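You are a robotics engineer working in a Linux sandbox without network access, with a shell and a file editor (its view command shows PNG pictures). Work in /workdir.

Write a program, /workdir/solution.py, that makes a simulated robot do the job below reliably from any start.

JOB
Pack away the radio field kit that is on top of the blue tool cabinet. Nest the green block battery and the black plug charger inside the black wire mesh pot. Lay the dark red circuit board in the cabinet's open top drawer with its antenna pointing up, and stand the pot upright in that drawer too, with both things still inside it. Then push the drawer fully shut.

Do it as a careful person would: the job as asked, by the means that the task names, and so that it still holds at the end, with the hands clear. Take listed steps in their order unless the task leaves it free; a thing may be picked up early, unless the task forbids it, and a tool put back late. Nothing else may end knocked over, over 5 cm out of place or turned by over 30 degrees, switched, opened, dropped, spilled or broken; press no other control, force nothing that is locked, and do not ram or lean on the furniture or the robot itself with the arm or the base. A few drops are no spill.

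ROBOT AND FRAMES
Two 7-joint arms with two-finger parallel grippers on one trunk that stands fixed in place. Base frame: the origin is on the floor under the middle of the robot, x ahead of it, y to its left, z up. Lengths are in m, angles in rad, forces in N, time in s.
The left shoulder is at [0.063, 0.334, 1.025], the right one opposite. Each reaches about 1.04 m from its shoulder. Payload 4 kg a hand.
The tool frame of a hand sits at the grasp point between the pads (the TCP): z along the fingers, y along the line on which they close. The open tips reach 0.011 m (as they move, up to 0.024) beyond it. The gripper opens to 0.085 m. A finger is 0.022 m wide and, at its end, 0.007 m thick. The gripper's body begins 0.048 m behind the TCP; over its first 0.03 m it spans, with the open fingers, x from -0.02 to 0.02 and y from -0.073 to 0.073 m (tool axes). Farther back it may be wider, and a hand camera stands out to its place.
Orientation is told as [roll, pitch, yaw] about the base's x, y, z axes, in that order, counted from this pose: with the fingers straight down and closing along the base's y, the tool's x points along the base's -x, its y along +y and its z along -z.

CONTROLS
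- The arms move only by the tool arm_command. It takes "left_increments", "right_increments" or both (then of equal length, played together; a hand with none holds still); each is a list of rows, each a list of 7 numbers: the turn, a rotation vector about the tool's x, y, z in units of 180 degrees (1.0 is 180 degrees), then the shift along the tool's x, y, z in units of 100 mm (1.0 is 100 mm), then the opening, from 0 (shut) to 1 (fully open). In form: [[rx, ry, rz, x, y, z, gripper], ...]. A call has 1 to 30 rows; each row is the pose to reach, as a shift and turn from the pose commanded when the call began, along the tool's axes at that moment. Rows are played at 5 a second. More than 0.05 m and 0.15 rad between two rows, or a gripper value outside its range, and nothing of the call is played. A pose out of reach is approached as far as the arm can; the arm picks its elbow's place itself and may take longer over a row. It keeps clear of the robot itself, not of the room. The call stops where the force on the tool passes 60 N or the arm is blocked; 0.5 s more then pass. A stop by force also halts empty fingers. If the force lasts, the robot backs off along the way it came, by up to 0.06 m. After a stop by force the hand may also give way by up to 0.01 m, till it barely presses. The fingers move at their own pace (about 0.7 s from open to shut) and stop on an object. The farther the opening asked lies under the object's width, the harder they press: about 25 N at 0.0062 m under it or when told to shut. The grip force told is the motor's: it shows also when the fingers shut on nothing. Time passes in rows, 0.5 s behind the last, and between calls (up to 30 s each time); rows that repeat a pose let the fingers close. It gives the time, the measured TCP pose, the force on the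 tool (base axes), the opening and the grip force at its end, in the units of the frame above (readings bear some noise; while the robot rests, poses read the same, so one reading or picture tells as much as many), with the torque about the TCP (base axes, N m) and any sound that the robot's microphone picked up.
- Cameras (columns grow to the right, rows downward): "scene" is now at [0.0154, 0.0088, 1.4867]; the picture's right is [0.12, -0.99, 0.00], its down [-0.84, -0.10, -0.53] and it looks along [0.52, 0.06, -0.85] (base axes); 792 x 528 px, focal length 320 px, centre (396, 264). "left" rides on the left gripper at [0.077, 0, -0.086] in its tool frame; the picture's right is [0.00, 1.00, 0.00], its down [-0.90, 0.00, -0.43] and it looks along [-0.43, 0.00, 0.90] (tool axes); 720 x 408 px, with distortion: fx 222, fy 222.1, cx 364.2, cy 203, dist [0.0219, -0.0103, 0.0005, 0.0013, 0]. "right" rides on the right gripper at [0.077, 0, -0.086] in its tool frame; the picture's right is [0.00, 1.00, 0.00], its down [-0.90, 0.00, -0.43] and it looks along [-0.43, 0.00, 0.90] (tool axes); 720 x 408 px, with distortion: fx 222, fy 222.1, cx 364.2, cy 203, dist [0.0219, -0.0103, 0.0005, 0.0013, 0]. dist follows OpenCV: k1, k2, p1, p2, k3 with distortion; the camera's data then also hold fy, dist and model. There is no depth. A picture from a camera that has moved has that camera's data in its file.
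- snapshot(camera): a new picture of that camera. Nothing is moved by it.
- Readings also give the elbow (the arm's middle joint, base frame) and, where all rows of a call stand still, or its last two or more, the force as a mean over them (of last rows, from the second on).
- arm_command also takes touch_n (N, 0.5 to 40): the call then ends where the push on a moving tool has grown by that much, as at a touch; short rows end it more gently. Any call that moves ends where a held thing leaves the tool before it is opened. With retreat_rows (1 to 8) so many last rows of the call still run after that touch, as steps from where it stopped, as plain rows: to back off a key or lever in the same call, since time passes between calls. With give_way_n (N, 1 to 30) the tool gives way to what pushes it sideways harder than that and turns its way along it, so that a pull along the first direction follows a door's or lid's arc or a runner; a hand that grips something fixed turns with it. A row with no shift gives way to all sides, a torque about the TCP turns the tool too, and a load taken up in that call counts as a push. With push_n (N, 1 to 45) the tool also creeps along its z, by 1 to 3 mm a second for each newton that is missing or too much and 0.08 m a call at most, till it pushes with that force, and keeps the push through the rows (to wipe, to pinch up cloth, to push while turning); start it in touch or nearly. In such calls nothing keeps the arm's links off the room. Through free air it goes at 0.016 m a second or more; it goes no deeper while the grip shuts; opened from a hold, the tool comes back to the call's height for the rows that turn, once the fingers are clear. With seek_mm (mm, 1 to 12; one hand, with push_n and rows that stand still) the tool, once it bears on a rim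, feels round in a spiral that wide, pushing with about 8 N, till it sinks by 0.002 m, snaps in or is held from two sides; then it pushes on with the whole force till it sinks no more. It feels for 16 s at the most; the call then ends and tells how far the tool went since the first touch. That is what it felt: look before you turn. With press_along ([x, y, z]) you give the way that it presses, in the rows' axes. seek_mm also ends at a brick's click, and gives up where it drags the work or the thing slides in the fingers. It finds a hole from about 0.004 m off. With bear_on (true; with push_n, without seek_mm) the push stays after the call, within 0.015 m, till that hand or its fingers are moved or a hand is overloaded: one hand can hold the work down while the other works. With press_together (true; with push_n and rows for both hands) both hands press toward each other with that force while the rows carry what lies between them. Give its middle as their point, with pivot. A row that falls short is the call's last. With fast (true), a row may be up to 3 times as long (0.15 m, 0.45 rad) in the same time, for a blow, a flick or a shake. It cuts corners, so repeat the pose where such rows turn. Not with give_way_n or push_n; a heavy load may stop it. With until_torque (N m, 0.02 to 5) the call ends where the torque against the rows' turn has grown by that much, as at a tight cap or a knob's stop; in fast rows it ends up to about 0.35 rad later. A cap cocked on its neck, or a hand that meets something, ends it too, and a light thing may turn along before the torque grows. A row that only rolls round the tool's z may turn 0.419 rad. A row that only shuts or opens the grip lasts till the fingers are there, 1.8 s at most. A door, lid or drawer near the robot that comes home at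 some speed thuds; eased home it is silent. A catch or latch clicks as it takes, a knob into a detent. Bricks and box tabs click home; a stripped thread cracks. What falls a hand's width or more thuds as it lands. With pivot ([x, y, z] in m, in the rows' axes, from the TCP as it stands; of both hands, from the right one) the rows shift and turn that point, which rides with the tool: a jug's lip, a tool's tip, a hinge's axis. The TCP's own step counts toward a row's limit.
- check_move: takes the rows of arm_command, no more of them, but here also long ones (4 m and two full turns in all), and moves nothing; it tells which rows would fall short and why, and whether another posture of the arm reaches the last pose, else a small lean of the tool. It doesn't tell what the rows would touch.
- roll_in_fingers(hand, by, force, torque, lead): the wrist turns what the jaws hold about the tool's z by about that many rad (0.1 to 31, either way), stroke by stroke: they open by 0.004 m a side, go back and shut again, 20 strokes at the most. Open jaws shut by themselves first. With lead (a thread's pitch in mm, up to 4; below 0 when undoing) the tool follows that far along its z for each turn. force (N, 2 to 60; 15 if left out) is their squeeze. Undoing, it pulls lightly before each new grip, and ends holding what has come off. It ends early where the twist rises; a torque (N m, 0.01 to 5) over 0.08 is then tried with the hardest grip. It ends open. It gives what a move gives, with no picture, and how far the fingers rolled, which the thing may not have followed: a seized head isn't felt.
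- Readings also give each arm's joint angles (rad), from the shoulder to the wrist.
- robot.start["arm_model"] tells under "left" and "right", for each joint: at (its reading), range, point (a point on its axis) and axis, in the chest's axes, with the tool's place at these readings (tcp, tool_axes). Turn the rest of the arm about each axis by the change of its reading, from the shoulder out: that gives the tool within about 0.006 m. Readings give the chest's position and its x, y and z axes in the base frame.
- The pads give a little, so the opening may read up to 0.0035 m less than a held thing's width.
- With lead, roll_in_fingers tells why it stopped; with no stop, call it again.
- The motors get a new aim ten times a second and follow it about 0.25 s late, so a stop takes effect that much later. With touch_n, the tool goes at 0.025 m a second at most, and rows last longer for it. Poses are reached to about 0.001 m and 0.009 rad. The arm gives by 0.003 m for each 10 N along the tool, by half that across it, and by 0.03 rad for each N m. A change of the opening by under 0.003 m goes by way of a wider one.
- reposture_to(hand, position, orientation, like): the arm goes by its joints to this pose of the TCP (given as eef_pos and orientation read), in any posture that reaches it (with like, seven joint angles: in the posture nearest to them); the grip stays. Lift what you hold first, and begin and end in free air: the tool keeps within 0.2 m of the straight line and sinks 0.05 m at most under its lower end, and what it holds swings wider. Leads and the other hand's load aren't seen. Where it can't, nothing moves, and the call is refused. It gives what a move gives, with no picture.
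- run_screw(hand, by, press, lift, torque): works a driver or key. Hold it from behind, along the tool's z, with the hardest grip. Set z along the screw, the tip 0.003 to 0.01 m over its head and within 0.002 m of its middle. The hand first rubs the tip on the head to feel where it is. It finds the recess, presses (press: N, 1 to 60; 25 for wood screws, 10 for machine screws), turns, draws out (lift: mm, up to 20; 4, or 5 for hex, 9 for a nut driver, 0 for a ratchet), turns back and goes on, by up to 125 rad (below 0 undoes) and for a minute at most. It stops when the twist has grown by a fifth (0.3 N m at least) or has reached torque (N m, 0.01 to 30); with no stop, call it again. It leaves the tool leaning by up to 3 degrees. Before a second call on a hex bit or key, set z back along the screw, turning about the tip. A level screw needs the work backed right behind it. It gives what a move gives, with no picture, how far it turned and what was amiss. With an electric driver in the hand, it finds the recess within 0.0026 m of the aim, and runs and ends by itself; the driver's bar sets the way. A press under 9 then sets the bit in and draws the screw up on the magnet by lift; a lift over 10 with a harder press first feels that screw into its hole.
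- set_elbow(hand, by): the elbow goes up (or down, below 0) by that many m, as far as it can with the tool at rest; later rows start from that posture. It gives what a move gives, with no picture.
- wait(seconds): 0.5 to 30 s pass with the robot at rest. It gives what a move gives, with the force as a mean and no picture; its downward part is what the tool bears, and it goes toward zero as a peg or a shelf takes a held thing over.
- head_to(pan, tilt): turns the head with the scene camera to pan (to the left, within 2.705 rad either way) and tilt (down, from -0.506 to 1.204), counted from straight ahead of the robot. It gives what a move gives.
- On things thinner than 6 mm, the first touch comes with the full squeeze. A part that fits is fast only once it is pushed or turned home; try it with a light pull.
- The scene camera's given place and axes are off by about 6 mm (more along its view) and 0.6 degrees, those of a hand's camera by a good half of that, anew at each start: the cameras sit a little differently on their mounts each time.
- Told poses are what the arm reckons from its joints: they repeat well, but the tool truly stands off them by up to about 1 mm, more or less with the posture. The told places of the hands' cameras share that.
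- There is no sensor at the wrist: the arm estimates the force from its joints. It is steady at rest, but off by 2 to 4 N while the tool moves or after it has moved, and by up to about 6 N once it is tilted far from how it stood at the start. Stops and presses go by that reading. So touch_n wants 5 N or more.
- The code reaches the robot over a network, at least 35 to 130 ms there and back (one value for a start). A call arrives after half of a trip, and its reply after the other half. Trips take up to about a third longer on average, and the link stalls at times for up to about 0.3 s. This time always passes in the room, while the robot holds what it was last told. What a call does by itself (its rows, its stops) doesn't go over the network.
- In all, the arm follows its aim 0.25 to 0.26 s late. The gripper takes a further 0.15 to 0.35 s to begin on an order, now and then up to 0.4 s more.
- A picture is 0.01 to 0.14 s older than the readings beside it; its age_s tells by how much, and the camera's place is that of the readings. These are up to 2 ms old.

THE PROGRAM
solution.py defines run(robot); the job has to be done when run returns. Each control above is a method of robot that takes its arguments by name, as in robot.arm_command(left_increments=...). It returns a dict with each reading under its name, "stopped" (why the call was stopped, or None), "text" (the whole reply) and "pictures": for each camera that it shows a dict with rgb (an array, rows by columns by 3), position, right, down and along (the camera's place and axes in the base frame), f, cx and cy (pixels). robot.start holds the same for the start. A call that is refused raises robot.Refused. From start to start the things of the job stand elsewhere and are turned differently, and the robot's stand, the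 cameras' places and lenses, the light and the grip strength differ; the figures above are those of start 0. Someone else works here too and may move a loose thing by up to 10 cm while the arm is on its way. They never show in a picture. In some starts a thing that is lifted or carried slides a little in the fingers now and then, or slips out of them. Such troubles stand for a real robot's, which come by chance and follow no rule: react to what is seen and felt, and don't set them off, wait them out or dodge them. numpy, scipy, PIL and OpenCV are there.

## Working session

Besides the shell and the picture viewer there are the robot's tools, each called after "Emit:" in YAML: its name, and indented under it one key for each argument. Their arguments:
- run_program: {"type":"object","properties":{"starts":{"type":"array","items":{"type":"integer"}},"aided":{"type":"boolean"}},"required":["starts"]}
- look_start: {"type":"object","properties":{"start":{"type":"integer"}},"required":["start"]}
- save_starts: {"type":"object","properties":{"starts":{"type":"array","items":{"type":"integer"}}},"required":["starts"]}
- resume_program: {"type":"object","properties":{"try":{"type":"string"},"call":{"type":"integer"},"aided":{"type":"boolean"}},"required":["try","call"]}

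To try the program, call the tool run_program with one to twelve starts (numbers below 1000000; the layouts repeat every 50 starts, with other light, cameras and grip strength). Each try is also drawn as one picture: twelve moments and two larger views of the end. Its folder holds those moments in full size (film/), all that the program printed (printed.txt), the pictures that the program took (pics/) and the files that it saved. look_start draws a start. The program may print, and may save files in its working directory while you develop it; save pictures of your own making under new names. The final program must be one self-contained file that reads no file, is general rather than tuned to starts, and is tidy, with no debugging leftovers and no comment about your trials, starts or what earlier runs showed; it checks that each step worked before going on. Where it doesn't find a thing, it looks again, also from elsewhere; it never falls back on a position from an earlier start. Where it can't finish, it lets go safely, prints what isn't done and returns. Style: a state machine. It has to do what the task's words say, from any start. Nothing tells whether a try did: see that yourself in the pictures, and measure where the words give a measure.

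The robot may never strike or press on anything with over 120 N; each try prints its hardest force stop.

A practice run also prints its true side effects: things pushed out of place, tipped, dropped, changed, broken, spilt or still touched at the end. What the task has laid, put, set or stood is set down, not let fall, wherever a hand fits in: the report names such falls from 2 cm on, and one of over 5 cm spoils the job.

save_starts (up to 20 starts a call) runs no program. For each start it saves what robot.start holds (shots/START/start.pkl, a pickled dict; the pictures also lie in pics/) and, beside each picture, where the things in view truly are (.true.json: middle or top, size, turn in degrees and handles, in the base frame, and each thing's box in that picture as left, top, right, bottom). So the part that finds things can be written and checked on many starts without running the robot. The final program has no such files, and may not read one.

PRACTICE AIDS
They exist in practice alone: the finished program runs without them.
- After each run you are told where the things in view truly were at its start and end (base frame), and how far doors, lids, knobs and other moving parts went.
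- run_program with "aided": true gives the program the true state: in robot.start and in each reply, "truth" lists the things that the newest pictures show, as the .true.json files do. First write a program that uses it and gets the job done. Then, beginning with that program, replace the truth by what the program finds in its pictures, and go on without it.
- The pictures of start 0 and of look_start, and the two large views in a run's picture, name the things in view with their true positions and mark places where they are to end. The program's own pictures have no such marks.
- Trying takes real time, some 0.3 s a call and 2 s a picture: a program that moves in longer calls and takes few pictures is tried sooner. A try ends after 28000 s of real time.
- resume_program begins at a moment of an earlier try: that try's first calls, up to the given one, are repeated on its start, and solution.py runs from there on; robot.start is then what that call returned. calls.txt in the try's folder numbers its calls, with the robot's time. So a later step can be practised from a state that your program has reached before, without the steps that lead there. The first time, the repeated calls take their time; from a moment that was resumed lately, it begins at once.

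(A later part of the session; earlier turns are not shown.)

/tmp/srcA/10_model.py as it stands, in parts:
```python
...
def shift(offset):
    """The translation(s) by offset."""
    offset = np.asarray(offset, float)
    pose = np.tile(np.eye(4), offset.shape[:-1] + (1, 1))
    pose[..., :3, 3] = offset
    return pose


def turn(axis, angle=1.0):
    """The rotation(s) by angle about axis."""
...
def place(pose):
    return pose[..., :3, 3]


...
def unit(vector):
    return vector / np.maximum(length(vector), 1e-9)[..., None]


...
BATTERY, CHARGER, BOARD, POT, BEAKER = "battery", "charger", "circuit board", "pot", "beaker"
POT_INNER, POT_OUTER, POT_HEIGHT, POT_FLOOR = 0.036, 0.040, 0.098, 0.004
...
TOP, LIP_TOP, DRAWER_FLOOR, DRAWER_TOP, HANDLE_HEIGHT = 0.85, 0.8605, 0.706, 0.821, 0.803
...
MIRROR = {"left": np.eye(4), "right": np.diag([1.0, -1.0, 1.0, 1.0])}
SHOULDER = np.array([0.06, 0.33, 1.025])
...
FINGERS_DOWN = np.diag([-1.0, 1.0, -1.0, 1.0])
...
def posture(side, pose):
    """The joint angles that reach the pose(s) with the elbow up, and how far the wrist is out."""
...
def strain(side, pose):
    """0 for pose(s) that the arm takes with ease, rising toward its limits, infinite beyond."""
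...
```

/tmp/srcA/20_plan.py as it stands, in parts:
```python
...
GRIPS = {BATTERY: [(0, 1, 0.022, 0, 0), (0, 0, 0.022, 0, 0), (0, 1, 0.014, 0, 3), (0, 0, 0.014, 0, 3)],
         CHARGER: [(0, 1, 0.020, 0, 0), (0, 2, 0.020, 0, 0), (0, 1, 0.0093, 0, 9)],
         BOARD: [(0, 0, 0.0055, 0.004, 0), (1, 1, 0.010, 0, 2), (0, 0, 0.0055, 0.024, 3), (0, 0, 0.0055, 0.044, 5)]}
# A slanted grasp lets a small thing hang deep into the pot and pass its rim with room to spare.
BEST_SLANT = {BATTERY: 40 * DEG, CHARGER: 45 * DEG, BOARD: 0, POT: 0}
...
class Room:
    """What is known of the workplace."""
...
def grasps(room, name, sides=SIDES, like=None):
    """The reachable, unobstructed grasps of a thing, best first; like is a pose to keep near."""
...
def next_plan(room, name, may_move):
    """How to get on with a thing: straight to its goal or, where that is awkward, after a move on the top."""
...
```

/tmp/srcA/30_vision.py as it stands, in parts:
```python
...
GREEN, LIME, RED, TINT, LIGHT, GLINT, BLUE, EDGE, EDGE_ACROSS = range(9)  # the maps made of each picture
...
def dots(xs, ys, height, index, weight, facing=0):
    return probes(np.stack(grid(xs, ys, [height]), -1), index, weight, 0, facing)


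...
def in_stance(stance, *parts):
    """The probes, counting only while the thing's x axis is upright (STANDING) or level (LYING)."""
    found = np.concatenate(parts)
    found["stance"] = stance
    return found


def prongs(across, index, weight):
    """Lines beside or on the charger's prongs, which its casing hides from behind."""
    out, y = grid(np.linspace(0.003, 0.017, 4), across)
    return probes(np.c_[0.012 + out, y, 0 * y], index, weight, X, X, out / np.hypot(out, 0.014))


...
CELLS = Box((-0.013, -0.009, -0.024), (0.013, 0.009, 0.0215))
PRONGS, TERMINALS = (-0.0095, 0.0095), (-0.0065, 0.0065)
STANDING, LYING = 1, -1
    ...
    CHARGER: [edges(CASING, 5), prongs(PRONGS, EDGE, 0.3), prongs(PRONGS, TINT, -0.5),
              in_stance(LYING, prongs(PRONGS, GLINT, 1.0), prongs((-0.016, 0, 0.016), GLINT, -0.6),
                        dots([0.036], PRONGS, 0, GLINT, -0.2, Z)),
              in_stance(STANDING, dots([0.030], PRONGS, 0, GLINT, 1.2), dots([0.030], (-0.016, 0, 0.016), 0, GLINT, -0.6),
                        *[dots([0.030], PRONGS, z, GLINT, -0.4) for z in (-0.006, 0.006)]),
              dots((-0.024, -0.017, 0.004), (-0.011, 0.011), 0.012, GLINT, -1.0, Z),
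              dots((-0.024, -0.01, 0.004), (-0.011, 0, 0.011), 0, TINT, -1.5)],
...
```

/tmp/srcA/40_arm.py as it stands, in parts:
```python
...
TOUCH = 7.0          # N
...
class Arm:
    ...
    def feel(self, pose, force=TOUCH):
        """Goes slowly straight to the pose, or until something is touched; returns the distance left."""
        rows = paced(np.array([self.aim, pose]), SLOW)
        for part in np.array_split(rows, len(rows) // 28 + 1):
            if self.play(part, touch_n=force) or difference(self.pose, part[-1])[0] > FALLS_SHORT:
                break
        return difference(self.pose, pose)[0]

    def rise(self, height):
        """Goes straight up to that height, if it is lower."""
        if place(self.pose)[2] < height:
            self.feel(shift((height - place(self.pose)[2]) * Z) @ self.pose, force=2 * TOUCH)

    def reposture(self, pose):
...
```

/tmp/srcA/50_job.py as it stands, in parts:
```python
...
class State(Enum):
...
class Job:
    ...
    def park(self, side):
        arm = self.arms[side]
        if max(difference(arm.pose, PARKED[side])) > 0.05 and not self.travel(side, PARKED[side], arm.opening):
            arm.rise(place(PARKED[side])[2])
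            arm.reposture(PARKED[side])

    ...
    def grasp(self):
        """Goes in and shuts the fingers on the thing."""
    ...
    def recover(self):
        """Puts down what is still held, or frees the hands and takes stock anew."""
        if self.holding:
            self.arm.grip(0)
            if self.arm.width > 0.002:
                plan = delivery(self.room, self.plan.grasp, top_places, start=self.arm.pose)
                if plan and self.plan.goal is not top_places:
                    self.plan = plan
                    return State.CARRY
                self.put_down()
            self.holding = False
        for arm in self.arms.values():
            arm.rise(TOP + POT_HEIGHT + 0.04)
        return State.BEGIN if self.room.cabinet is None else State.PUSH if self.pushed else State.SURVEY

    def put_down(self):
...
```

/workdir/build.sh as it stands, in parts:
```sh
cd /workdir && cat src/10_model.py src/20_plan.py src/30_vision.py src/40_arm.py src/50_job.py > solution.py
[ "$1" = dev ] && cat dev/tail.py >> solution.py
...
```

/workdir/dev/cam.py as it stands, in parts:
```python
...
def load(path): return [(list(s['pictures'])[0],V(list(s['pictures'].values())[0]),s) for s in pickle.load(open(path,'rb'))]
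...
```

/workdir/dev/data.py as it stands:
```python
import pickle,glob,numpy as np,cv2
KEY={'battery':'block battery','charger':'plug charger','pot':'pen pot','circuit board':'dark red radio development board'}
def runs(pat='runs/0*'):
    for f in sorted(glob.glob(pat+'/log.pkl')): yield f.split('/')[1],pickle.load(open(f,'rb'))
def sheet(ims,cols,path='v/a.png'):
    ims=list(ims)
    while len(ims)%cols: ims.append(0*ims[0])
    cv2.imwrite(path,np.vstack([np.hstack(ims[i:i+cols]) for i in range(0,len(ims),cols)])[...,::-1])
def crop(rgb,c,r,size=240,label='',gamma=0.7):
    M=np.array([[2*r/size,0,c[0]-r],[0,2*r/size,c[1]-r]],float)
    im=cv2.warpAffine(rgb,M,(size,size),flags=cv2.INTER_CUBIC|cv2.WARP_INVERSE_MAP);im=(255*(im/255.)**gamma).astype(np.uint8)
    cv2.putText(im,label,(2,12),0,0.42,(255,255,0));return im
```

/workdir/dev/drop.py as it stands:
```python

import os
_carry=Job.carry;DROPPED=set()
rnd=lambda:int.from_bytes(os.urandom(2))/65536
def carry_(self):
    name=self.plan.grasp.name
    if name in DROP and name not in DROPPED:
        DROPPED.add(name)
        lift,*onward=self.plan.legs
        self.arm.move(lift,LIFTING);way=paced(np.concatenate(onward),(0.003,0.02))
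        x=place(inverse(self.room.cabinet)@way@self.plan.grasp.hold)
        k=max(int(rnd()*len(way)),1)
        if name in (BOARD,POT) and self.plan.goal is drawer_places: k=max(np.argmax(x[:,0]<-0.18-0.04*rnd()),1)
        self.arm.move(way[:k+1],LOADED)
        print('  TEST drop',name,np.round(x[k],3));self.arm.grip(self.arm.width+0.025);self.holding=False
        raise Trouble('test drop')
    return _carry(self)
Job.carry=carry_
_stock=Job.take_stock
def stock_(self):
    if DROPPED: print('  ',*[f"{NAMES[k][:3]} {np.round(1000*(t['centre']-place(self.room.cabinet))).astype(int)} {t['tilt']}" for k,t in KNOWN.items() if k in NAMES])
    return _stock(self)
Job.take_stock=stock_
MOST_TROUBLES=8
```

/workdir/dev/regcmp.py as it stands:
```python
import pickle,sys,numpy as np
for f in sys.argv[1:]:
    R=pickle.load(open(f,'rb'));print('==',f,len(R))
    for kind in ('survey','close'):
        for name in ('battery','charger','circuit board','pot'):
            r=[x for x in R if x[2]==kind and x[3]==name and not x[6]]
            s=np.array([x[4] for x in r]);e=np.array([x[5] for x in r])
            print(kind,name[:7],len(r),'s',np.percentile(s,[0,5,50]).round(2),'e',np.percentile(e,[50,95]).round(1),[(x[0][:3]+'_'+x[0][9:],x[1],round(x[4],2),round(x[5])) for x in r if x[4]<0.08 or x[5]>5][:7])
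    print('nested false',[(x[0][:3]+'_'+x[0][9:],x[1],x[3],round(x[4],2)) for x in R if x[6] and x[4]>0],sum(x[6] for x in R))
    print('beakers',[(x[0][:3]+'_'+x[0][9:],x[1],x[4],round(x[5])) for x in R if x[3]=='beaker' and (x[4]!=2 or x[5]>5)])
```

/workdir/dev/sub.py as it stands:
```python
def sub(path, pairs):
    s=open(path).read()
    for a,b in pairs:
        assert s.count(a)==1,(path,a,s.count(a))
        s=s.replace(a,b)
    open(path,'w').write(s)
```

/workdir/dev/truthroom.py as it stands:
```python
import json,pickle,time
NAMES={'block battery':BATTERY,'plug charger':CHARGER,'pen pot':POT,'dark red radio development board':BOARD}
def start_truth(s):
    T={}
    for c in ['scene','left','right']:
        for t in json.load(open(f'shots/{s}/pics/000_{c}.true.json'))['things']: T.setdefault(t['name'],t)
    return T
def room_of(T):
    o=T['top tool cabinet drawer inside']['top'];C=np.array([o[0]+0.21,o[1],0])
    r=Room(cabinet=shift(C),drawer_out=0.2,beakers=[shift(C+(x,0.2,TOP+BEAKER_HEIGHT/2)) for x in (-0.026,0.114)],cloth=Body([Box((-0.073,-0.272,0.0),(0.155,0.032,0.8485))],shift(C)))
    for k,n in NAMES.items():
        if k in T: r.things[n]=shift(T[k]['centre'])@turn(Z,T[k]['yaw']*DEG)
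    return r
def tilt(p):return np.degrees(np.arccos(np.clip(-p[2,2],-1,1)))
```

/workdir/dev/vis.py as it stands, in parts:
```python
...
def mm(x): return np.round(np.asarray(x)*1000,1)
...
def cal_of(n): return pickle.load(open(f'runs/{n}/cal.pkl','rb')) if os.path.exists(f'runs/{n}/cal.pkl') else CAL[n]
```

View /workdir/v/a.png

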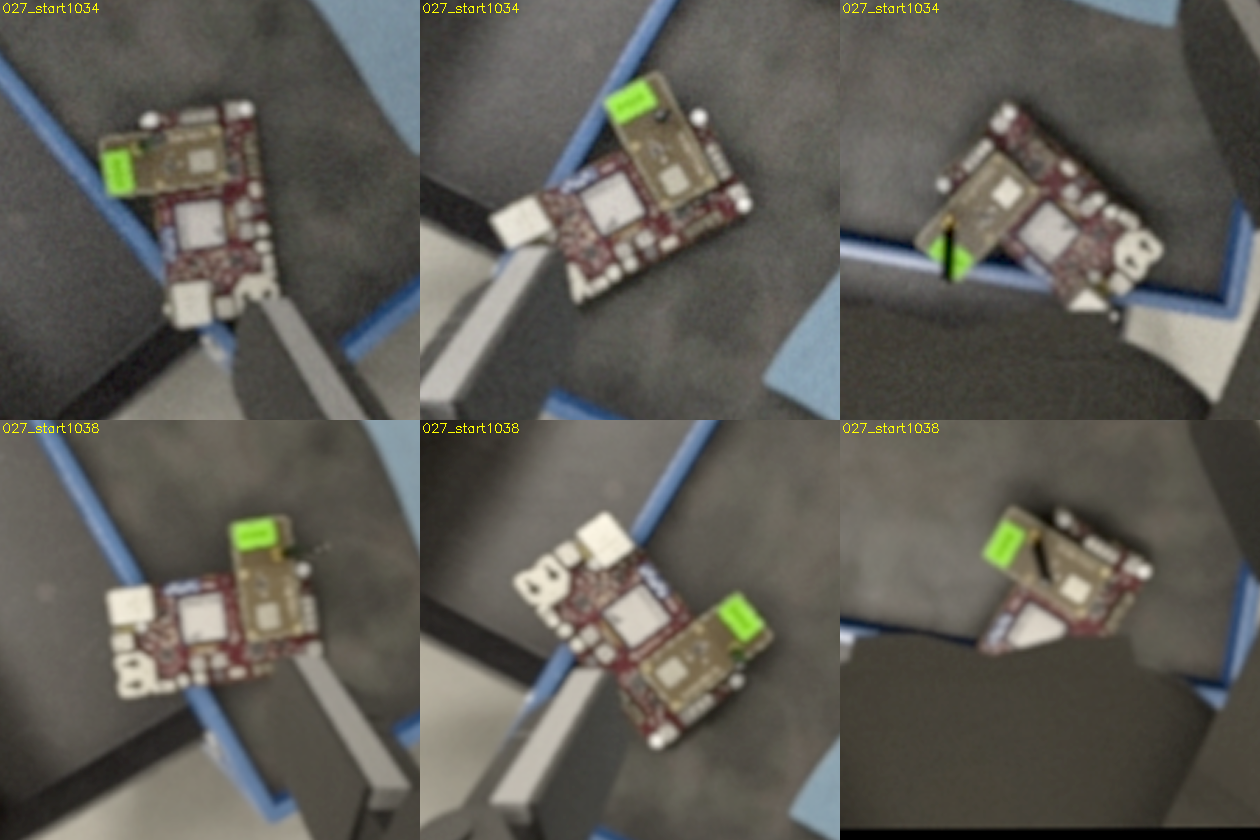

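```bash
cd /workdir && cat dev/fuzz.py | head -40; cat > dev/w22.py <<'E'
exec(open('dev/vis.py').read())
rng=np.random.default_rng(0)
n='027_start1034';L=pickle.load(open(f'runs/{n}/log.pkl','rb'));cab,M=cal_of(n);e=L[-1]
if len(sys.argv)>1: GRIPS[BOARD]+=eval(sys.argv[1])
res=Counter()
for k in range(40):
    c=shift([rng.uniform(-0.03,0.15),rng.uniform(-0.02,0.06),0])@cab
    room=Room(c,0.2,things={POT:c@shift([-0.14,0.05,0.899]),BOARD:c@shift([rng.uniform(-0.225,-0.17),rng.uniform(-0.26,-0.1),0.858])@turn(Z,rng.uniform(0,6.3))})
    p=next_plan(room,BOARD,lambda t:True)
    res[(round(p.grasp.width,3),round(p.grasp.cost/5)*5,p.goal.__name__) if p else None]+=1
    if not p: print(mm(place(room.things[BOARD])),mm(place(c)),len(grasps(room,BOARD)))
print(res)
E
export OMP_NUM_THREADS=1; time python3 dev/w22.py "[(1,1,0.007,0,6)]"; python3 dev/w22.py "[(1,1,0.007,0,6),(3,1,0.007,0,8)]"
```

```text
# fuzz.py seed count : small things scattered as after a fall; tells where no plan is found
import sys
for f in('src/10_model.py','src/20_plan.py','dev/truthroom.py'):exec(open(f).read())
def case(k):
    rng=np.random.default_rng(k)
    while True:
        s=rng.integers(40);r=room_of(start_truth(s));n=[BATTERY,CHARGER][rng.integers(2)]
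        if n==CHARGER: del r.things[BATTERY];r.nested.add(BATTERY)
        a,b=place(r.things[n]),place(r.things[POT]);p=a+max(rng.uniform(-0.4,0.9),0)*(b-a)+rng.normal(0,0.06,3)
        rest=[np.eye(4),turn(X,90*DEG),turn(Y,90*DEG)][rng.choice(3,p=[.15,.65,.2])] if n==BATTERY else [np.eye(4),turn(X,90*DEG),turn(Y,-90*DEG)][rng.choice(3,p=[.8,.15,.05])]
        level=r.level_under(p)
        if not level: continue
        P=resting(n,shift(p)@turn(Z,rng.uniform(0,7))@rest,level+0.004*r.on_cloth(p))
        if clearance(r.obstacles('left',without=[n],lidded=True),P[None],specks(n))[0]<0.001: continue
        r.things[n]=P;return s,n,r
def solve(r,n):
    moves=Counter();out=''
    while True:
        p=next_plan(r,n,lambda k:moves[k]<2)
        if not p: return False,out
        g=p.grasp;out+=f' {g.name[:3]} c{g.cost:.0f}>{p.cost:.0f}'
        if p.goal is nestings: return True,out
        moves[g.name]+=1;r.things[g.name]=p.down@g.hold
if __name__=='__main__':
  for k in map(int,sys.argv[1:]):
    s,n,r=case(k);P=r.things[n];t=time.time();ok,out=solve(r,n)
    print(k,'OK' if ok else 'FAIL',s,n[:3],'C',np.round(place(r.cabinet)[:2],2),'rel',np.round(place(P)-place(r.cabinet),3),'up',np.abs(P[2,:3]).argmax(),'yaw%.0f'%np.degrees(np.arctan2(P[1,0],P[0,0])),'pot',np.round(place(r.things[POT])-place(P),2)[:2],out,'%.0fs'%(time.time()-t),flush=True)
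Counter({(np.float64(0.061), 0, 'drawer_places'): 22, (np.float64(0.022), 0, 'drawer_places'): 9, (np.float64(0.061), 5, 'drawer_places'): 5, (np.float64(0.022), 5, 'drawer_places'): 4})
Counter({(np.float64(0.061), 0, 'drawer_places'): 22, (np.float64(0.022), 0, 'drawer_places'): 9, (np.float64(0.061), 5, 'drawer_places'): 5, (np.float64(0.022), 5, 'drawer_places'): 4})
real	3m50.307s
user	3m41.920s
sys	0m5.997s
```

```bash
cd /workdir && python3 - <<'E'
exec(open('dev/vis.py').read())
n='027_start2022';C=pickle.load(open(f'runs/{n}/calls.pkl','rb'));cab,M=cal_of(n);L=pickle.load(open(f'runs/{n}/log.pkl','rb'))
for i in range(238,len(C)):
    c,a,r,st=C[i]
    if 'right_eef_pos' not in r: continue
    roll,pitch,yaw=r['right_orientation'];P=shift(r['right_eef_pos'])@turn(Z,yaw)@turn(Y,pitch)@turn(X,roll)@FINGERS_DOWN
    print(i,c,a.keys(),st,mm(place(P)),np.round(r['right_orientation'],2),strain('right',P),np.round(posture('right',P)[0],2),round(posture('right',P)[1],3),np.round(r['right_joint angles'],2),(r['stopped'] or '')[:80])
E
```

```text
238 arm_command dict_keys([]) reach [ 723.9 -253.9  945. ] [-0.    0.39  1.5 ] 0.8901328534799016 [ 0.28  1.17  0.    0.27  0.38  1.82 -1.85] 0.728 [ 0.32  1.17  0.32  0.27  0.09  1.82 -1.8 ] 
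240 arm_command dict_keys(['touch_n']) grasp [ 723.  -277.5  890.1] [-0.    0.39  1.5 ] 0.1909651609344431 [ 0.25  1.12  0.    0.55  0.37  1.59 -1.91] 0.708 [ 0.32  1.12  0.31  0.56  0.1   1.57 -1.82] 
241 arm_command dict_keys([]) grasp [ 723.  -277.3  890.4] [-0.    0.39  1.5 ] 0.19336805517484162 [ 0.25  1.12  0.    0.55  0.37  1.59 -1.91] 0.708 [ 0.32  1.12  0.31  0.56  0.1   1.57 -1.82] 
242 arm_command dict_keys([]) grasp [ 723.  -277.3  890.4] [-0.    0.39  1.5 ] 0.19336805517484162 [ 0.25  1.12  0.    0.55  0.37  1.59 -1.91] 0.708 [ 0.32  1.12  0.31  0.56  0.1   1.57 -1.82] 
243 arm_command dict_keys([]) grasp [ 723.  -277.3  890.4] [-0.    0.39  1.5 ] 0.19336805517484162 [ 0.25  1.12  0.    0.55  0.37  1.59 -1.91] 0.708 [ 0.32  1.12  0.31  0.56  0.1   1.57 -1.82] 
244 arm_command dict_keys([]) grasp [ 723.  -277.3  890.4] [-0.    0.39  1.5 ] 0.19336805517484162 [ 0.25  1.12  0.    0.55  0.37  1.59 -1.91] 0.708 [ 0.32  1.12  0.31  0.56  0.1   1.57 -1.82] 
245 arm_command dict_keys([]) grasp [ 723.8 -254.6  945.4] [0.  0.4 1.5] 1.0366799197722807 [ 0.28  1.19  0.    0.23  0.39  1.85 -1.84] 0.73 [ 0.32  1.18  0.32  0.24  0.09  1.84 -1.79] 
246 arm_command dict_keys(['touch_n']) recover [ 721.4 -255.   976.7] [-0.    0.39  1.5 ] inf [ 0.28  1.23  0.    0.03  0.41  1.99 -1.77] 0.735 [ 0.31  1.22  1.59  0.04 -1.16  2.02 -1.75] 
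247 arm_command dict_keys(['touch_n']) recover [ 719.9 -255.6  987.5] [-0.01  0.39  1.5 ] inf [ 0.28  1.21  0.    0.03  0.41  1.99 -1.77] 0.736 [ 0.31  1.21  1.59  0.03 -1.16  2.03 -1.75] 
248 arm_command dict_keys(['touch_n']) recover [ 719.8 -255.6  987.3] [-0.01  0.39  1.5 ] inf [ 0.28  1.21  0.    0.03  0.41  1.99 -1.77] 0.735 [ 0.31  1.21  1.59  0.03 -1.16  2.03 -1.75] 
249 arm_command dict_keys(['touch_n']) recover [ 719.8 -255.6  987.4] [-0.01  0.39  1.5 ] inf [ 0.28  1.21  0.    0.03  0.41  1.99 -1.77] 0.735 [ 0.31  1.21  1.59  0.03 -1.16  2.03 -1.75] 
250 arm_command dict_keys(['touch_n']) give_up [ 718.4 -256.4 1009.3] [-0.03  0.39  1.51] inf [ 0.28  1.18  0.    0.03  0.42  2.   -1.75] 0.735 [ 0.32  1.18  1.7   0.04 -1.26  2.04 -1.73] 
251 reposture_to dict_keys(['hand', 'position', 'orientation', 'like']) give_up [ 319.6 -320.4 1150.3] [-0.    0.   -3.14] 0.0 [ 0.03 -0.13 -0.    1.64 -0.    1.63 -0.03] 0.507 [ 0.06 -0.13  0.02  1.64  0.    1.63 -0.03] 
```

```bash
cd /workdir && python3 - <<'E'
import sys;sys.path.insert(0,'dev')
from sub import sub
sub('src/20_plan.py',[
('''         BOARD: [(0, 0, 0.0055, 0.004, 0), (1, 1, 0.010, 0, 2), (0, 0, 0.0055, 0.024, 3), (0, 0, 0.0055, 0.044, 5)]}
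''','''         BOARD: [(0, 0, 0.0055, 0.004, 0), (0, 0, 0.0055, 0.024, 3), (0, 0, 0.0055, 0.044, 5),
                 (1, 1, 0.010, 0, 2), (1, 1, 0.007, 0, 6)]}
''')])
sub('src/40_arm.py',[
('''        """Goes straight up to that height, if it is lower."""
        if place(self.pose)[2] < height:
            self.feel(shift((height - place(self.pose)[2]) * Z) @ self.pose, force=2 * TOUCH)
''','''        """Goes up to that height if it is lower, and toward the shoulder as far as its reach demands."""
        up = height - place(self.pose)[2]
        if up > 0:
            inward = unit((MIRROR[self.side][:3, :3] @ SHOULDER - place(self.pose)) * (1, 1, 0))
            poses = shift(up * Z + np.outer(np.linspace(0, up, 8), inward)) @ self.pose
            self.feel(poses[np.isfinite(strain(self.side, poses)).argmax()], force=2 * TOUCH)
''')])
sub('src/50_job.py',[
('''        for arm in self.arms.values():
            arm.rise(TOP + POT_HEIGHT + 0.04)
        return State.BEGIN if self.room.cabinet is None else State.PUSH if self.pushed else State.SURVEY
''','''        if self.room.cabinet is None:
            return State.BEGIN
        for side, arm in self.arms.items():
            arm.rise(TOP + POT_HEIGHT + 0.04)
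            self.park(side)
        return State.PUSH if self.pushed else State.SURVEY
''')])
sub('src/30_vision.py',[
('''              in_stance(STANDING, dots([0.030], PRONGS, 0, GLINT, 1.2), dots([0.030], (-0.016, 0, 0.016), 0, GLINT, -0.6),
                        *[dots([0.030], PRONGS, z, GLINT, -0.4) for z in (-0.006, 0.006)]),
''','''              in_stance(STANDING, dots([0.03], PRONGS, 0, GLINT, 1.2), dots([0.03], BESIDE_PRONGS, 0, GLINT, -0.6),
                        dots([0.03], PRONGS, -0.006, GLINT, -0.4), dots([0.03], PRONGS, 0.006, GLINT, -0.4)),
'''),
('prongs((-0.016, 0, 0.016), GLINT, -0.6)','prongs(BESIDE_PRONGS, GLINT, -0.6)'),
('PRONGS, TERMINALS = (-0.0095, 0.0095), (-0.0065, 0.0065)','PRONGS, BESIDE_PRONGS, TERMINALS = (-0.0095, 0.0095), (-0.016, 0, 0.016), (-0.0065, 0.0065)'),
])
E
awk 'length>120{print FILENAME": "FNR}' src/*; sh build.sh; sleep 420; cat /tmp/reg_e.log; pgrep -f reg.py
```

```text
8916
```

```bash
cd /workdir && for i in $(seq 57); do pgrep -f dev/reg.py >/dev/null || break; sleep 10; done; cat /tmp/reg_e.log; pgrep -f dev/reg.py; python3 dev/regcmp.py dev/reg_new.pkl dev/reg_e.pkl
```

```text
8916
== dev/reg_new.pkl 870
survey battery 65 s [0.17 0.18 0.25] e [1.4 2.7] [('018_1031', 7, 0.26, 7)]
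survey charger 75 s [-0.02  0.18  0.32] e [1.5 2.5] [('025_2012', 1, -0.02, 327)]
survey circuit 113 s [0.06 0.12 0.2 ] e [1.3 3.4] [('018_1021', 1, 0.06, 1), ('026_1035', 15, 0.09, 6)]
survey pot 113 s [0.   0.15 0.33] e [1. 3.] [('017_1008', 15, 0.0, 1000), ('017_1008', 21, 0.0, 1000), ('017_1008', 27, 0.0, 1000), ('017_1008', 33, 0.0, 1000), ('017_1008', 39, 0.0, 1000)]
close battery 90 s [0.08 0.1  0.27] e [1.7 3.7] []
close charger 74 s [-0.04  0.19  0.33] e [1.4 4. ] [('026_1033', 33, 0.07, 88), ('026_1033', 34, 0.0, 153), ('026_1033', 35, -0.04, 82)]
close circuit 78 s [0.22 0.23 0.3 ] e [1.4 3.1] [('026_1035', 21, 0.23, 6)]
close pot 63 s [0.12 0.14 0.27] e [1.4 2.9] []
nested false [('017_1008', 15, 'charger', 0.05), ('017_1008', 33, 'charger', 0.05), ('025_1039', 29, 'charger', 0.01), ('025_2009', 31, 'charger', 0.05), ('026_1033', 15, 'charger', 0.08), ('026_1033', 26, 'charger', 0.05), ('026_1033', 36, 'charger', 0.0), ('026_1037', 23, 'charger', 0.14), ('026_1037', 43, 'charger', 0.07), ('026_2022', 18, 'charger', 0.03), ('026_2022', 26, 'charger', 0.11)] 86
beakers [('016_530', 1, 2, 5), ('018_1008', 1, 2, 5), ('018_1016', 1, 2, 5), ('018_1021', 1, 2, 8), ('018_1021', 17, 2, 6), ('018_1026', 1, 2, 5), ('018_1031', 1, 2, 6)]
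== dev/reg_e.pkl 1000
survey battery 71 s [0.09 0.18 0.25] e [1.4 2.9] [('018_1031', 7, 0.26, 7)]
survey charger 84 s [0.12 0.18 0.32] e [1.3 2.4] []
survey circuit 133 s [0.06 0.12 0.2 ] e [1.3 3.4] [('018_1021', 1, 0.06, 1), ('026_1035', 15, 0.09, 6), ('027_1037', 32, 0.12, 6)]
survey pot 133 s [0.   0.19 0.33] e [0.9 2.3] [('017_1008', 15, 0.0, 1000), ('017_1008', 21, 0.0, 1000), ('017_1008', 27, 0.0, 1000), ('017_1008', 33, 0.0, 1000), ('017_1008', 39, 0.0, 1000)]
close battery 96 s [0.08 0.1  0.27] e [1.8 3.7] []
close charger 85 s [-0.04  0.19  0.33] e [1.5 3.9] [('026_1033', 33, 0.07, 88), ('026_1033', 34, 0.04, 75), ('026_1033', 35, -0.04, 271)]
close circuit 87 s [0.22 0.24 0.3 ] e [1.4 4. ] [('026_1035', 21, 0.23, 6), ('027_1037', 38, 0.27, 6), ('027_1037', 40, 0.26, 6), ('027_1037', 41, 0.26, 6)]
close pot 67 s [0.12 0.14 0.27] e [1.4 2.8] []
nested false [('025_2009', 31, 'charger', 0.07), ('026_1037', 23, 'charger', 0.02), ('026_2022', 26, 'charger', 0.06), ('026_2022', 42, 'charger', 0.01)] 111
beakers [('016_530', 1, 2, 5), ('018_1008', 1, 2, 5), ('018_1016', 1, 2, 5), ('018_1021', 1, 2, 8), ('018_1021', 17, 2, 6), ('018_1026', 1, 2, 5), ('018_1031', 1, 2, 6)]
```

```bash
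cd /workdir && grep -n "BESIDE_PRONGS" src/30_vision.py | head -3 && grep -n "inward" src/40_arm.py && sh build.sh dev && cat dev/drop.py >> solution.py && echo "DROP=ORDER" >> solution.py && python3 -c "import ast;ast.parse(open('solution.py').read())" && echo built
```

```text
193:PRONGS, BESIDE_PRONGS, TERMINALS = (-0.0095, 0.0095), (-0.016, 0, 0.016), (-0.0065, 0.0065)
199:              in_stance(LYING, prongs(PRONGS, GLINT, 1.0), prongs(BESIDE_PRONGS, GLINT, -0.6),
201:              in_stance(STANDING, dots([0.03], PRONGS, 0, GLINT, 1.2), dots([0.03], BESIDE_PRONGS, 0, GLINT, -0.6),
99:            inward = unit((MIRROR[self.side][:3, :3] @ SHOULDER - place(self.pose)) * (1, 1, 0))
100:            poses = shift(up * Z + np.outer(np.linspace(0, up, 8), inward)) @ self.pose
built
```

Emit:
run_program:
  starts: [1034,1038,2022,3003,3014,3025]
  aided: true

```text
start 1034: the program ran to its end; ended at 664 s after 340 calls; force stops 0; side effects: none; picture: runs/028_start1034/film.png
truly, at the start (base frame, m): block battery middle [0.664, -0.039, 0.874], turned -126.0 degrees; pen pot middle [0.62, -0.11, 0.899], turned -90.0 degrees; plug charger middle [0.797, -0.014, 0.862], turned -137.0 degrees; dark red radio development board middle [0.612, -0.316, 0.858], turned 143.0 degrees; top tool cabinet drawer inside top [0.566, -0.09, 0.706], turned -90.0 degrees; top tool cabinet drawer middle [0.469, -0.09, 0.741], slid to 0.2 (shut 0.0, open 0.375); stub antenna middle [0.607, -0.261, 0.896], turned 143.0 degrees; empty beaker middle [0.75, 0.11, 0.897], turned -90.0 degrees; radio module middle [0.611, -0.276, 0.867], turned 143.0 degrees; TARE key middle [0.511, 0.347, 0.822], slid to -0.0 (shut 0.0, open 0.002)
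truly, at the end (base frame, m): top tool cabinet drawer middle [0.669, -0.09, 0.741], slid to -0.0 (shut 0.0, open 0.375); TARE key middle [0.511, 0.347, 0.822], slid to -0.0 (shut 0.0, open 0.002); parts scale middle [0.565, 0.385, 0.811], turned -90.0 degrees; purple pasted board middle [0.565, 0.54, 0.801], turned -78.0 degrees
truly, parts that move: top tool cabinet drawer slides from 0 (shut) to 375 (open) mm: 200 at the start, -0 to 200.1 on the way, -0 at the end; TARE key slides from 0 (shut) to 2 (open) mm: -0 at the start, -0 to -0 on the way, -0 at the end; hot plate switch turns from -12 (shut) to 12 (open) degrees: -12 at the start, -12 to -12 on the way, -12 at the end; hot plate heat knob turns from -120 (shut) to 120 (open) degrees: -0 at the start, -0 to -0 on the way, -0 at the end; hot plate cooling rotor turns from 0 (shut) to 360 (open) degrees: 0 at the start, 0 to 0 on the way, 0 at the end; development board RESET button slides from 0 (shut) to 1 (open) mm: -0 at the start, -0 to -0 on the way, -0 at the end
  TEST drop battery [-0.122  0.037  1.005]
CARRY: test drop
   bat [-185  106  863] 90 pot [-164  -33  899] 0 cha [ 22  75 862] 0 cir [-163 -227  858] 0
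The battery is in the pot.
  TEST drop charger [-0.149 -0.018  1.01 ]
CARRY: test drop
   bat [-167  -40  878] 0 pot [-168  -31  899] 0 cha [-183  -25  931] 97 cir [-163 -227  858] 0
   locate 24 charger n6 s0.00 enan
  TEST drop circuit board [-0.199 -0.208  0.908]
CARRY: test drop
   bat [-167  -40  878] 0 pot [-168  -31  899] 0 cha [-183  -25  931] 97 cir [-184 -214  859] 2
CARRY: the circuit board is no longer in the fingers
  STOP 204 
   bat [-167  -40  878] 0 pot [-168  -31  899] 0 cha [-183  -25  931] 97 cir [-343 -154  714] 0
The circuit board is in the drawer.
  TEST drop pot [-0.209 -0.01   0.949]
CARRY: test drop
   bat [-164   -8  880] 8 pot [-183   -6  904] 8 cha [-193   -8  889] 68 cir [-323 -139  714] 0
The pot is in the drawer.
The drawer is shut, and the job is done.
steps 65 pics 57 ['drawer -0.0014999999999999927']

start 1038: the program ran to its end; ended at 575 s after 299 calls; force stops 0; side effects: none; picture: runs/028_start1038/film.png
truly, at the start (base frame, m): block battery middle [0.799, 0.023, 0.874], turned -56.0 degrees; pen pot middle [0.638, -0.044, 0.899], turned -16.0 degrees; plug charger middle [0.682, 0.248, 0.862], turned 143.0 degrees; dark red radio development board middle [0.621, -0.268, 0.858], turned 56.0 degrees; top tool cabinet drawer inside top [0.566, -0.04, 0.706], turned -90.0 degrees; top tool cabinet drawer middle [0.469, -0.04, 0.741], slid to 0.2 (shut 0.0, open 0.375); stub antenna middle [0.675, -0.259, 0.896], turned 56.0 degrees
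truly, at the end (base frame, m): block battery middle [0.695, -0.005, 0.719], turned -71.0 degrees; pen pot middle [0.69, -0.005, 0.755], turned 8.0 degrees; plug charger middle [0.686, -0.004, 0.74], turned -138.0 degrees; dark red radio development board middle [0.641, -0.217, 0.714], turned 29.0 degrees; top tool cabinet drawer middle [0.669, -0.04, 0.741], slid to 0.0 (shut 0.0, open 0.375); TARE key middle [0.511, 0.397, 0.822], slid to -0.0 (shut 0.0, open 0.002); parts scale middle [0.565, 0.435, 0.811], turned -90.0 degrees
truly, parts that move: top tool cabinet drawer slides from 0 (shut) to 375 (open) mm: 200 at the start, -0 to 200 on the way, 0 at the end; TARE key slides from 0 (shut) to 2 (open) mm: -0 at the start, -0 to -0 on the way, -0 at the end; hot plate switch turns from -12 (shut) to 12 (open) degrees: -12 at the start, -12 to -12 on the way, -12 at the end; hot plate heat knob turns from -120 (shut) to 120 (open) degrees: -0 at the start, -0 to -0 on the way, -0 at the end; hot plate cooling rotor turns from 0 (shut) to 360 (open) degrees: 0 at the start, 0 to 0 on the way, 0 at the end; second tool cabinet drawer slides from 0 (shut) to 375 (open) mm: 0 at the start, 0 to 0 on the way, 0 at the end
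  TEST drop battery [-0.111  0.01   1.014]
CARRY: test drop
   bat [-138   -8  863] 90 pot [-140   -8  899] 0 cha [-94 287 862] 0 cir [-155 -229  858] 0
   locate 12 battery n6 s0.00 enan
  TEST drop charger [-0.112  0.154  0.991]
CARRY: test drop
   bat [-138   -8  863] 90 pot [-140   -8  899] 0 cha [-103  187  862] 0 cir [-155 -229  858] 0
The charger is in the pot.
  TEST drop circuit board [-0.204 -0.203  0.908]
CARRY: test drop
   bat [-137  -10  863] 90 pot [-139   -8  899] 0 cha [-143   -5  883] 0 cir [-204 -199  860] 2
The circuit board is in the drawer.
  TEST drop pot [-0.196  0.007  0.949]
CARRY: test drop
   bat [-190  -16  867] 99 pot [-193  -13  905] 9 cha [-191  -18  889] 9 cir [-339 -178  714] 0
The pot is in the drawer.
The drawer is shut, and the job is done.
steps 57 pics 49 ['drawer 0.0005000000000000091']

start 2022: the program ran to its end; ended at 729 s after 366 calls; force stops 0; side effects: none; picture: runs/028_start2022/film.png
truly, at the start (base frame, m): block battery middle [0.859, 0.027, 0.874], turned 174.0 degrees; pen pot middle [0.767, 0.029, 0.899], turned 8.0 degrees; plug charger middle [0.815, 0.198, 0.862], turned 101.0 degrees; dark red radio development board middle [0.782, -0.241, 0.858], turned 81.0 degrees; top tool cabinet drawer inside top [0.716, -0.04, 0.706], turned -90.0 degrees; top tool cabinet drawer middle [0.619, -0.04, 0.741], slid to 0.2 (shut 0.0, open 0.375)
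truly, at the end (base frame, m): block battery middle [0.833, 0.11, 0.719], turned 130.0 degrees; pen pot middle [0.844, 0.098, 0.755], turned 61.0 degrees; plug charger middle [0.844, 0.084, 0.744], turned -155.0 degrees; dark red radio development board middle [0.807, -0.215, 0.714], turned 147.0 degrees; top tool cabinet drawer middle [0.819, -0.04, 0.741], slid to 0.0 (shut 0.0, open 0.375)
truly, parts that move: top tool cabinet drawer slides from 0 (shut) to 375 (open) mm: 200 at the start, -0 to 200 on the way, 0 at the end; TARE key slides from 0 (shut) to 2 (open) mm: -0 at the start, -0 to -0 on the way, -0 at the end; hot plate switch turns from -12 (shut) to 12 (open) degrees: -12 at the start, -12 to -12 on the way, -12 at the end; hot plate heat knob turns from -120 (shut) to 120 (open) degrees: -0 at the start, -0 to -0 on the way, -0 at the end; hot plate cooling rotor turns from 0 (shut) to 360 (open) degrees: 0 at the start, 0 to 0 on the way, 0 at the end
  TEST drop pot [-0.163  0.013  0.939]
CARRY: test drop
   bat [-66  68 874] 0 pot [-142   30  899] 0 cha [-110  239  862] 0 cir [-143 -200  858] 0
  TEST drop battery [-0.165  0.2    0.951]
CARRY: test drop
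   bat [-145  290  859] 90 pot [-142   30  899] 0 cha [-88 234 862] 0 cir [-143 -200  858] 0
The battery is in the pot.
  TEST drop charger [-0.104  0.23   0.992]
CARRY: test drop
   bat [-150   46  863] 90 pot [-143   33  899] 0 cha [  0 303 868] 90 cir [-143 -200  858] 0
The charger is on a handier spot.
  STOP 204 
CARRY: the left arm did not get through: stopped in row 11 (left hand): the held thing left the tool; the commanded pose is now the measured one
   bat [-150   46  863] 90 pot [-143   33  899] 0 cha [-137  283  868] 90 cir [-143 -200  858] 0
The charger is in the pot.
  TEST drop circuit board [-0.197 -0.192  0.908]
CARRY: test drop
   bat [-149   45  863] 90 pot [-141   32  899] 0 cha [-146   21  889] 135 cir [-193 -189  863] 7
   locate 56 circuit board n6 s0.13 e5.1
   locate 57 circuit board n1 s0.24 e5.5
The circuit board is in the drawer.
The pot is in the drawer.
The drawer is shut, and the job is done.
steps 80 pics 64 ['drawer 8.673617379884035e-18']

start 3003: the program ran to its end; ended at 520 s after 299 calls; force stops 0; side effects: pen pot tipped; pen pot was dropped, not set down; pen pot was let fall 7 cm into its place; picture: runs/028_start3003/film.png
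truly, at the start (base frame, m): block battery middle [0.751, -0.043, 0.874], turned 8.0 degrees; pen pot middle [0.913, 0.105, 0.899], turned -177.0 degrees; plug charger middle [0.682, 0.209, 0.862], turned 140.0 degrees; dark red radio development board middle [0.744, -0.197, 0.858], turned 159.0 degrees; top tool cabinet drawer inside top [0.666, 0.01, 0.706], turned -90.0 degrees; top tool cabinet drawer middle [0.569, 0.01, 0.741], slid to 0.2 (shut 0.0, open 0.375); stub antenna middle [0.722, -0.146, 0.896], turned 159.0 degrees; radio module middle [0.731, -0.159, 0.867], turned 159.0 degrees; TARE key middle [0.611, 0.447, 0.822], slid to -0.0 (shut 0.0, open 0.002)
truly, at the end (base frame, m): block battery middle [0.732, 0.112, 0.864], turned 8.0 degrees; pen pot middle [0.731, 0.094, 0.889], turned -172.0 degrees; plug charger middle [0.849, 0.091, 0.862], turned 94.0 degrees; dark red radio development board middle [0.744, -0.197, 0.858], turned 159.0 degrees; top tool cabinet drawer inside top [0.666, 0.01, 0.706], turned -90.0 degrees; top tool cabinet drawer middle [0.569, 0.01, 0.741], slid to 0.2 (shut 0.0, open 0.375); TARE key middle [0.611, 0.447, 0.822], slid to -0.0 (shut 0.0, open 0.002)
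truly, parts that move: top tool cabinet drawer slides from 0 (shut) to 375 (open) mm: 200 at the start, 200 to 200 on the way, 200 at the end; TARE key slides from 0 (shut) to 2 (open) mm: -0 at the start, -0 to -0 on the way, -0 at the end; hot plate switch turns from -12 (shut) to 12 (open) degrees: -12 at the start, -12 to -12 on the way, -12 at the end; hot plate heat knob turns from -120 (shut) to 120 (open) degrees: -0 at the start, -0 to -0 on the way, -0 at the end; second tool cabinet drawer slides from 0 (shut) to 375 (open) mm: 0 at the start, 0 to 0 on the way, 0 at the end
  TEST drop battery [0.047 0.093 1.006]
CARRY: test drop
   bat [ 73  97 878] 0 pot [ 55  89 899] 0 cha [-192  198  862] 0 cir [-130 -208  858] 0
   locate 12 battery n6 s0.00 enan
  TEST drop charger [-0.044  0.137  1.001]
CARRY: test drop
   bat [ 74  97 878] 0 pot [ 57  88 899] 0 cha [-25  80 862] 0 cir [-130 -208  858] 0
  TEST drop pot [-0.138  0.187  0.979]
CARRY: test drop
   bat [-142  101  864] 90 pot [-143   83  889] 90 cha [-25  80 862] 0 cir [-130 -208  858] 0
   locate 29 pot n6 s0.00 enan
TAKE_STOCK: the pot is not to be seen
   bat [-142  101  864] 90 pot [-143   83  889] 90 cha [-25  80 862] 0 cir [-130 -208  858] 0
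   locate 35 pot n6 s0.00 enan
TAKE_STOCK: the pot is not to be seen
   bat [-142  101  864] 90 pot [-143   83  889] 90 cha [-25  80 862] 0 cir [-130 -208  858] 0
   locate 41 pot n6 s0.00 enan
TAKE_STOCK: the pot is not to be seen
   bat [-142  101  864] 90 pot [-143   83  889] 90 cha [-25  80 862] 0 cir [-130 -208  858] 0
   locate 47 pot n6 s0.00 enan
TAKE_STOCK: the pot is not to be seen
   bat [-142  101  864] 90 pot [-143   83  889] 90 cha [-25  80 862] 0 cir [-130 -208  858] 0
   locate 53 pot n6 s0.00 enan
TAKE_STOCK: the pot is not to be seen
   bat [-142  101  864] 90 pot [-143   83  889] 90 cha [-25  80 862] 0 cir [-130 -208  858] 0
   locate 59 pot n6 s0.00 enan
TAKE_STOCK: the pot is not to be seen
Not done: the charger is not in the pot; the circuit board is not in the drawer; the pot is not in the drawer; the drawer is not shut.
steps 41 pics 60 ['drawer 0.20050000000000018']

start 3014: the program ran to its end; ended at 605 s after 375 calls; force stops 0; side effects: none; picture: runs/028_start3014/film.png
truly, at the start (base frame, m): block battery middle [0.803, 0.056, 0.874], turned -141.0 degrees; pen pot middle [0.551, 0.109, 0.899], turned -40.0 degrees; plug charger middle [0.703, 0.037, 0.862], turned -132.0 degrees; dark red radio development board middle [0.573, -0.283, 0.858], turned -35.0 degrees; top tool cabinet drawer inside top [0.516, -0.04, 0.706], turned -90.0 degrees; top tool cabinet drawer middle [0.419, -0.04, 0.741], slid to 0.2 (shut 0.0, open 0.375); empty beaker middle [0.7, 0.16, 0.897], turned -90.0 degrees; TARE key middle [0.461, 0.397, 0.822], slid to -0.0 (shut 0.0, open 0.002); parts scale middle [0.515, 0.435, 0.811], turned -90.0 degrees; stub antenna middle [0.581, -0.337, 0.896], turned -35.0 degrees
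truly, at the end (base frame, m): block battery middle [0.546, 0.103, 0.863], turned 167.0 degrees; pen pot middle [0.548, 0.11, 0.899], turned -40.0 degrees; plug charger middle [0.55, 0.113, 0.883], turned 137.0 degrees; dark red radio development board middle [0.48, -0.163, 0.731], turned -21.0 degrees; top tool cabinet drawer inside top [0.516, -0.04, 0.706], turned -90.0 degrees; top tool cabinet drawer middle [0.419, -0.04, 0.741], slid to 0.2 (shut 0.0, open 0.375); TARE key middle [0.461, 0.397, 0.822], slid to -0.0 (shut 0.0, open 0.002); parts scale middle [0.515, 0.435, 0.811], turned -90.0 degrees; purple pasted board middle [0.515, 0.59, 0.801], turned -78.0 degrees
truly, parts that move: top tool cabinet drawer slides from 0 (shut) to 375 (open) mm: 200 at the start, 200 to 200 on the way, 200 at the end; TARE key slides from 0 (shut) to 2 (open) mm: -0 at the start, -0 to -0 on the way, -0 at the end; hot plate switch turns from -12 (shut) to 12 (open) degrees: -12 at the start, -12 to -12 on the way, -12 at the end; hot plate heat knob turns from -120 (shut) to 120 (open) degrees: -0 at the start, -0 to -0 on the way, -0 at the end; BTN1 button slides from 0 (shut) to 1 (open) mm: -0 at the start, -0 to -0 on the way, -0 at the end; BTN0 button slides from 0 (shut) to 1 (open) mm: -0 at the start, -0 to -0 on the way, -0 at the end; development board RESET button slides from 0 (shut) to 1 (open) mm: -0 at the start, -0 to -0 on the way, -0 at the end; hot plate cooling rotor turns from 0 (shut) to 360 (open) degrees: 0 at the start, 0 to 0 on the way, 0 at the end
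  TEST drop battery [-0.17   0.148  1.013]
CARRY: test drop
   bat [-177  141  863] 90 pot [-174  148  899] 0 cha [-22  75 862] 0 cir [-152 -245  858] 0
   locate 12 battery n6 s0.00 enan
  TEST drop charger [-0.124  0.129  1.013]
CARRY: test drop
   bat [-179  142  863] 90 pot [-177  149  899] 0 cha [  67 -101  867] 0 cir [-152 -245  858] 0
   locate 21 charger n6 s0.05 e1.4
The charger is in the pot.
  TEST drop circuit board [-0.21  -0.208  0.908]
CARRY: test drop
   bat [-179  141  863] 90 pot [-177  148  899] 0 cha [-175  151  883] 0 cir [-245 -125  731] 138
   locate 35 circuit board n6 s0.00 enan
TAKE_STOCK: the circuit board is not to be seen
   bat [-179  141  863] 90 pot [-177  148  899] 0 cha [-175  151  883] 0 cir [-245 -125  731] 138
   locate 41 circuit board n6 s0.00 enan
TAKE_STOCK: the circuit board is not to be seen
   bat [-179  141  863] 90 pot [-177  148  899] 0 cha [-175  151  883] 0 cir [-245 -125  731] 138
   locate 47 circuit board n6 s0.00 enan
TAKE_STOCK: the circuit board is not to be seen
   bat [-179  141  863] 90 pot [-177  148  899] 0 cha [-175  151  883] 0 cir [-245 -125  731] 138
   locate 53 circuit board n6 s0.00 enan
TAKE_STOCK: the circuit board is not to be seen
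   bat [-179  141  863] 90 pot [-177  148  899] 0 cha [-175  151  883] 0 cir [-245 -125  731] 138
   locate 59 circuit board n6 s0.00 enan
TAKE_STOCK: the circuit board is not to be seen
   bat [-179  141  863] 90 pot [-177  148  899] 0 cha [-175  151  883] 0 cir [-245 -125  731] 138
   locate 65 circuit board n6 s0.00 enan
TAKE_STOCK: the circuit board is not to be seen
Not done: the circuit board is not in the drawer; the pot is not in the drawer; the drawer is not shut.
steps 52 pics 66 ['drawer 0.20100000000000018']

start 3025: the program ran to its end; ended at 836 s after 406 calls; force stops 0; side effects: none; picture: runs/028_start3025/film.png
truly, at the start (base frame, m): block battery middle [0.916, 0.153, 0.874], turned -180.0 degrees; pen pot middle [0.7, -0.003, 0.899], turned 141.0 degrees; plug charger middle [0.857, 0.128, 0.862], turned 179.0 degrees; dark red radio development board middle [0.723, -0.23, 0.858], turned 162.0 degrees; top tool cabinet drawer inside top [0.666, 0.01, 0.706], turned -90.0 degrees; top tool cabinet drawer middle [0.569, 0.01, 0.741], slid to 0.2 (shut 0.0, open 0.375)
truly, at the end (base frame, m): top tool cabinet drawer middle [0.769, 0.01, 0.741], slid to -0.0 (shut 0.0, open 0.375); TARE key middle [0.611, 0.447, 0.822], slid to -0.0 (shut 0.0, open 0.002)
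truly, parts that move: top tool cabinet drawer slides from 0 (shut) to 375 (open) mm: 200 at the start, -0 to 200 on the way, -0 at the end; TARE key slides from 0 (shut) to 2 (open) mm: -0 at the start, -0 to -0 on the way, -0 at the end; hot plate switch turns from -12 (shut) to 12 (open) degrees: -12 at the start, -12 to -12 on the way, -12 at the end; hot plate heat knob turns from -120 (shut) to 120 (open) degrees: -0 at the start, -0 to -0 on the way, -0 at the end; hot plate cooling rotor turns from 0 (shut) to 360 (open) degrees: 0 at the start, 0 to 0 on the way, 0 at the end; development board RESET button slides from 0 (shut) to 1 (open) mm: -0 at the start, -0 to -0 on the way, -0 at the end; second tool cabinet drawer slides from 0 (shut) to 375 (open) mm: 0 at the start, 0 to 0 on the way, 0 at the end
  TEST drop battery [-0.173  0.141  0.89 ]
CARRY: test drop
   bat [-164  139  859] 90 pot [-171  -13  899] 0 cha [-14 118 862] 0 cir [-148 -240  858] 0
GRASP: the fingers did not get the battery
   bat [-183   66  859] 90 pot [-171  -13  899] 0 cha [-14 118 862] 0 cir [-148 -240  858] 0
   locate 22 battery n1 s0.22 e5.6
The battery is in the pot.
  TEST drop charger [-0.067  0.069  0.911]
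CARRY: test drop
   bat [-167  -20  863] 90 pot [-173  -13  899] 0 cha [-78  59 862] 0 cir [-148 -240  858] 0
The charger is in the pot.
  TEST drop circuit board [-0.202 -0.221  0.908]
CARRY: test drop
   bat [-168  -23  863] 90 pot [-174  -16  899] 0 cha [-169   -1  902] 90 cir [-177 -199  859] 2
The circuit board is in the drawer.
  TEST drop pot [-0.188 -0.008  0.949]
CARRY: test drop
   bat [-157  -24  863] 90 pot [-166  -20  899] 0 cha [-156  -15  902] 90 cir [-303 -137  714] 0
  STOP 336 
CARRY: the right arm did not get through: stopped in row 11 (right hand): the held thing left the tool; the commanded pose is now the measured one
   bat [-354  104  719] 90 pot [-354  115  755] 0 cha [-365  109  759] 90 cir [-304 -137  714] 0
The pot is in the drawer.
The drawer is shut, and the job is done.
steps 80 pics 70 ['drawer -0.0004999999999999918']
```

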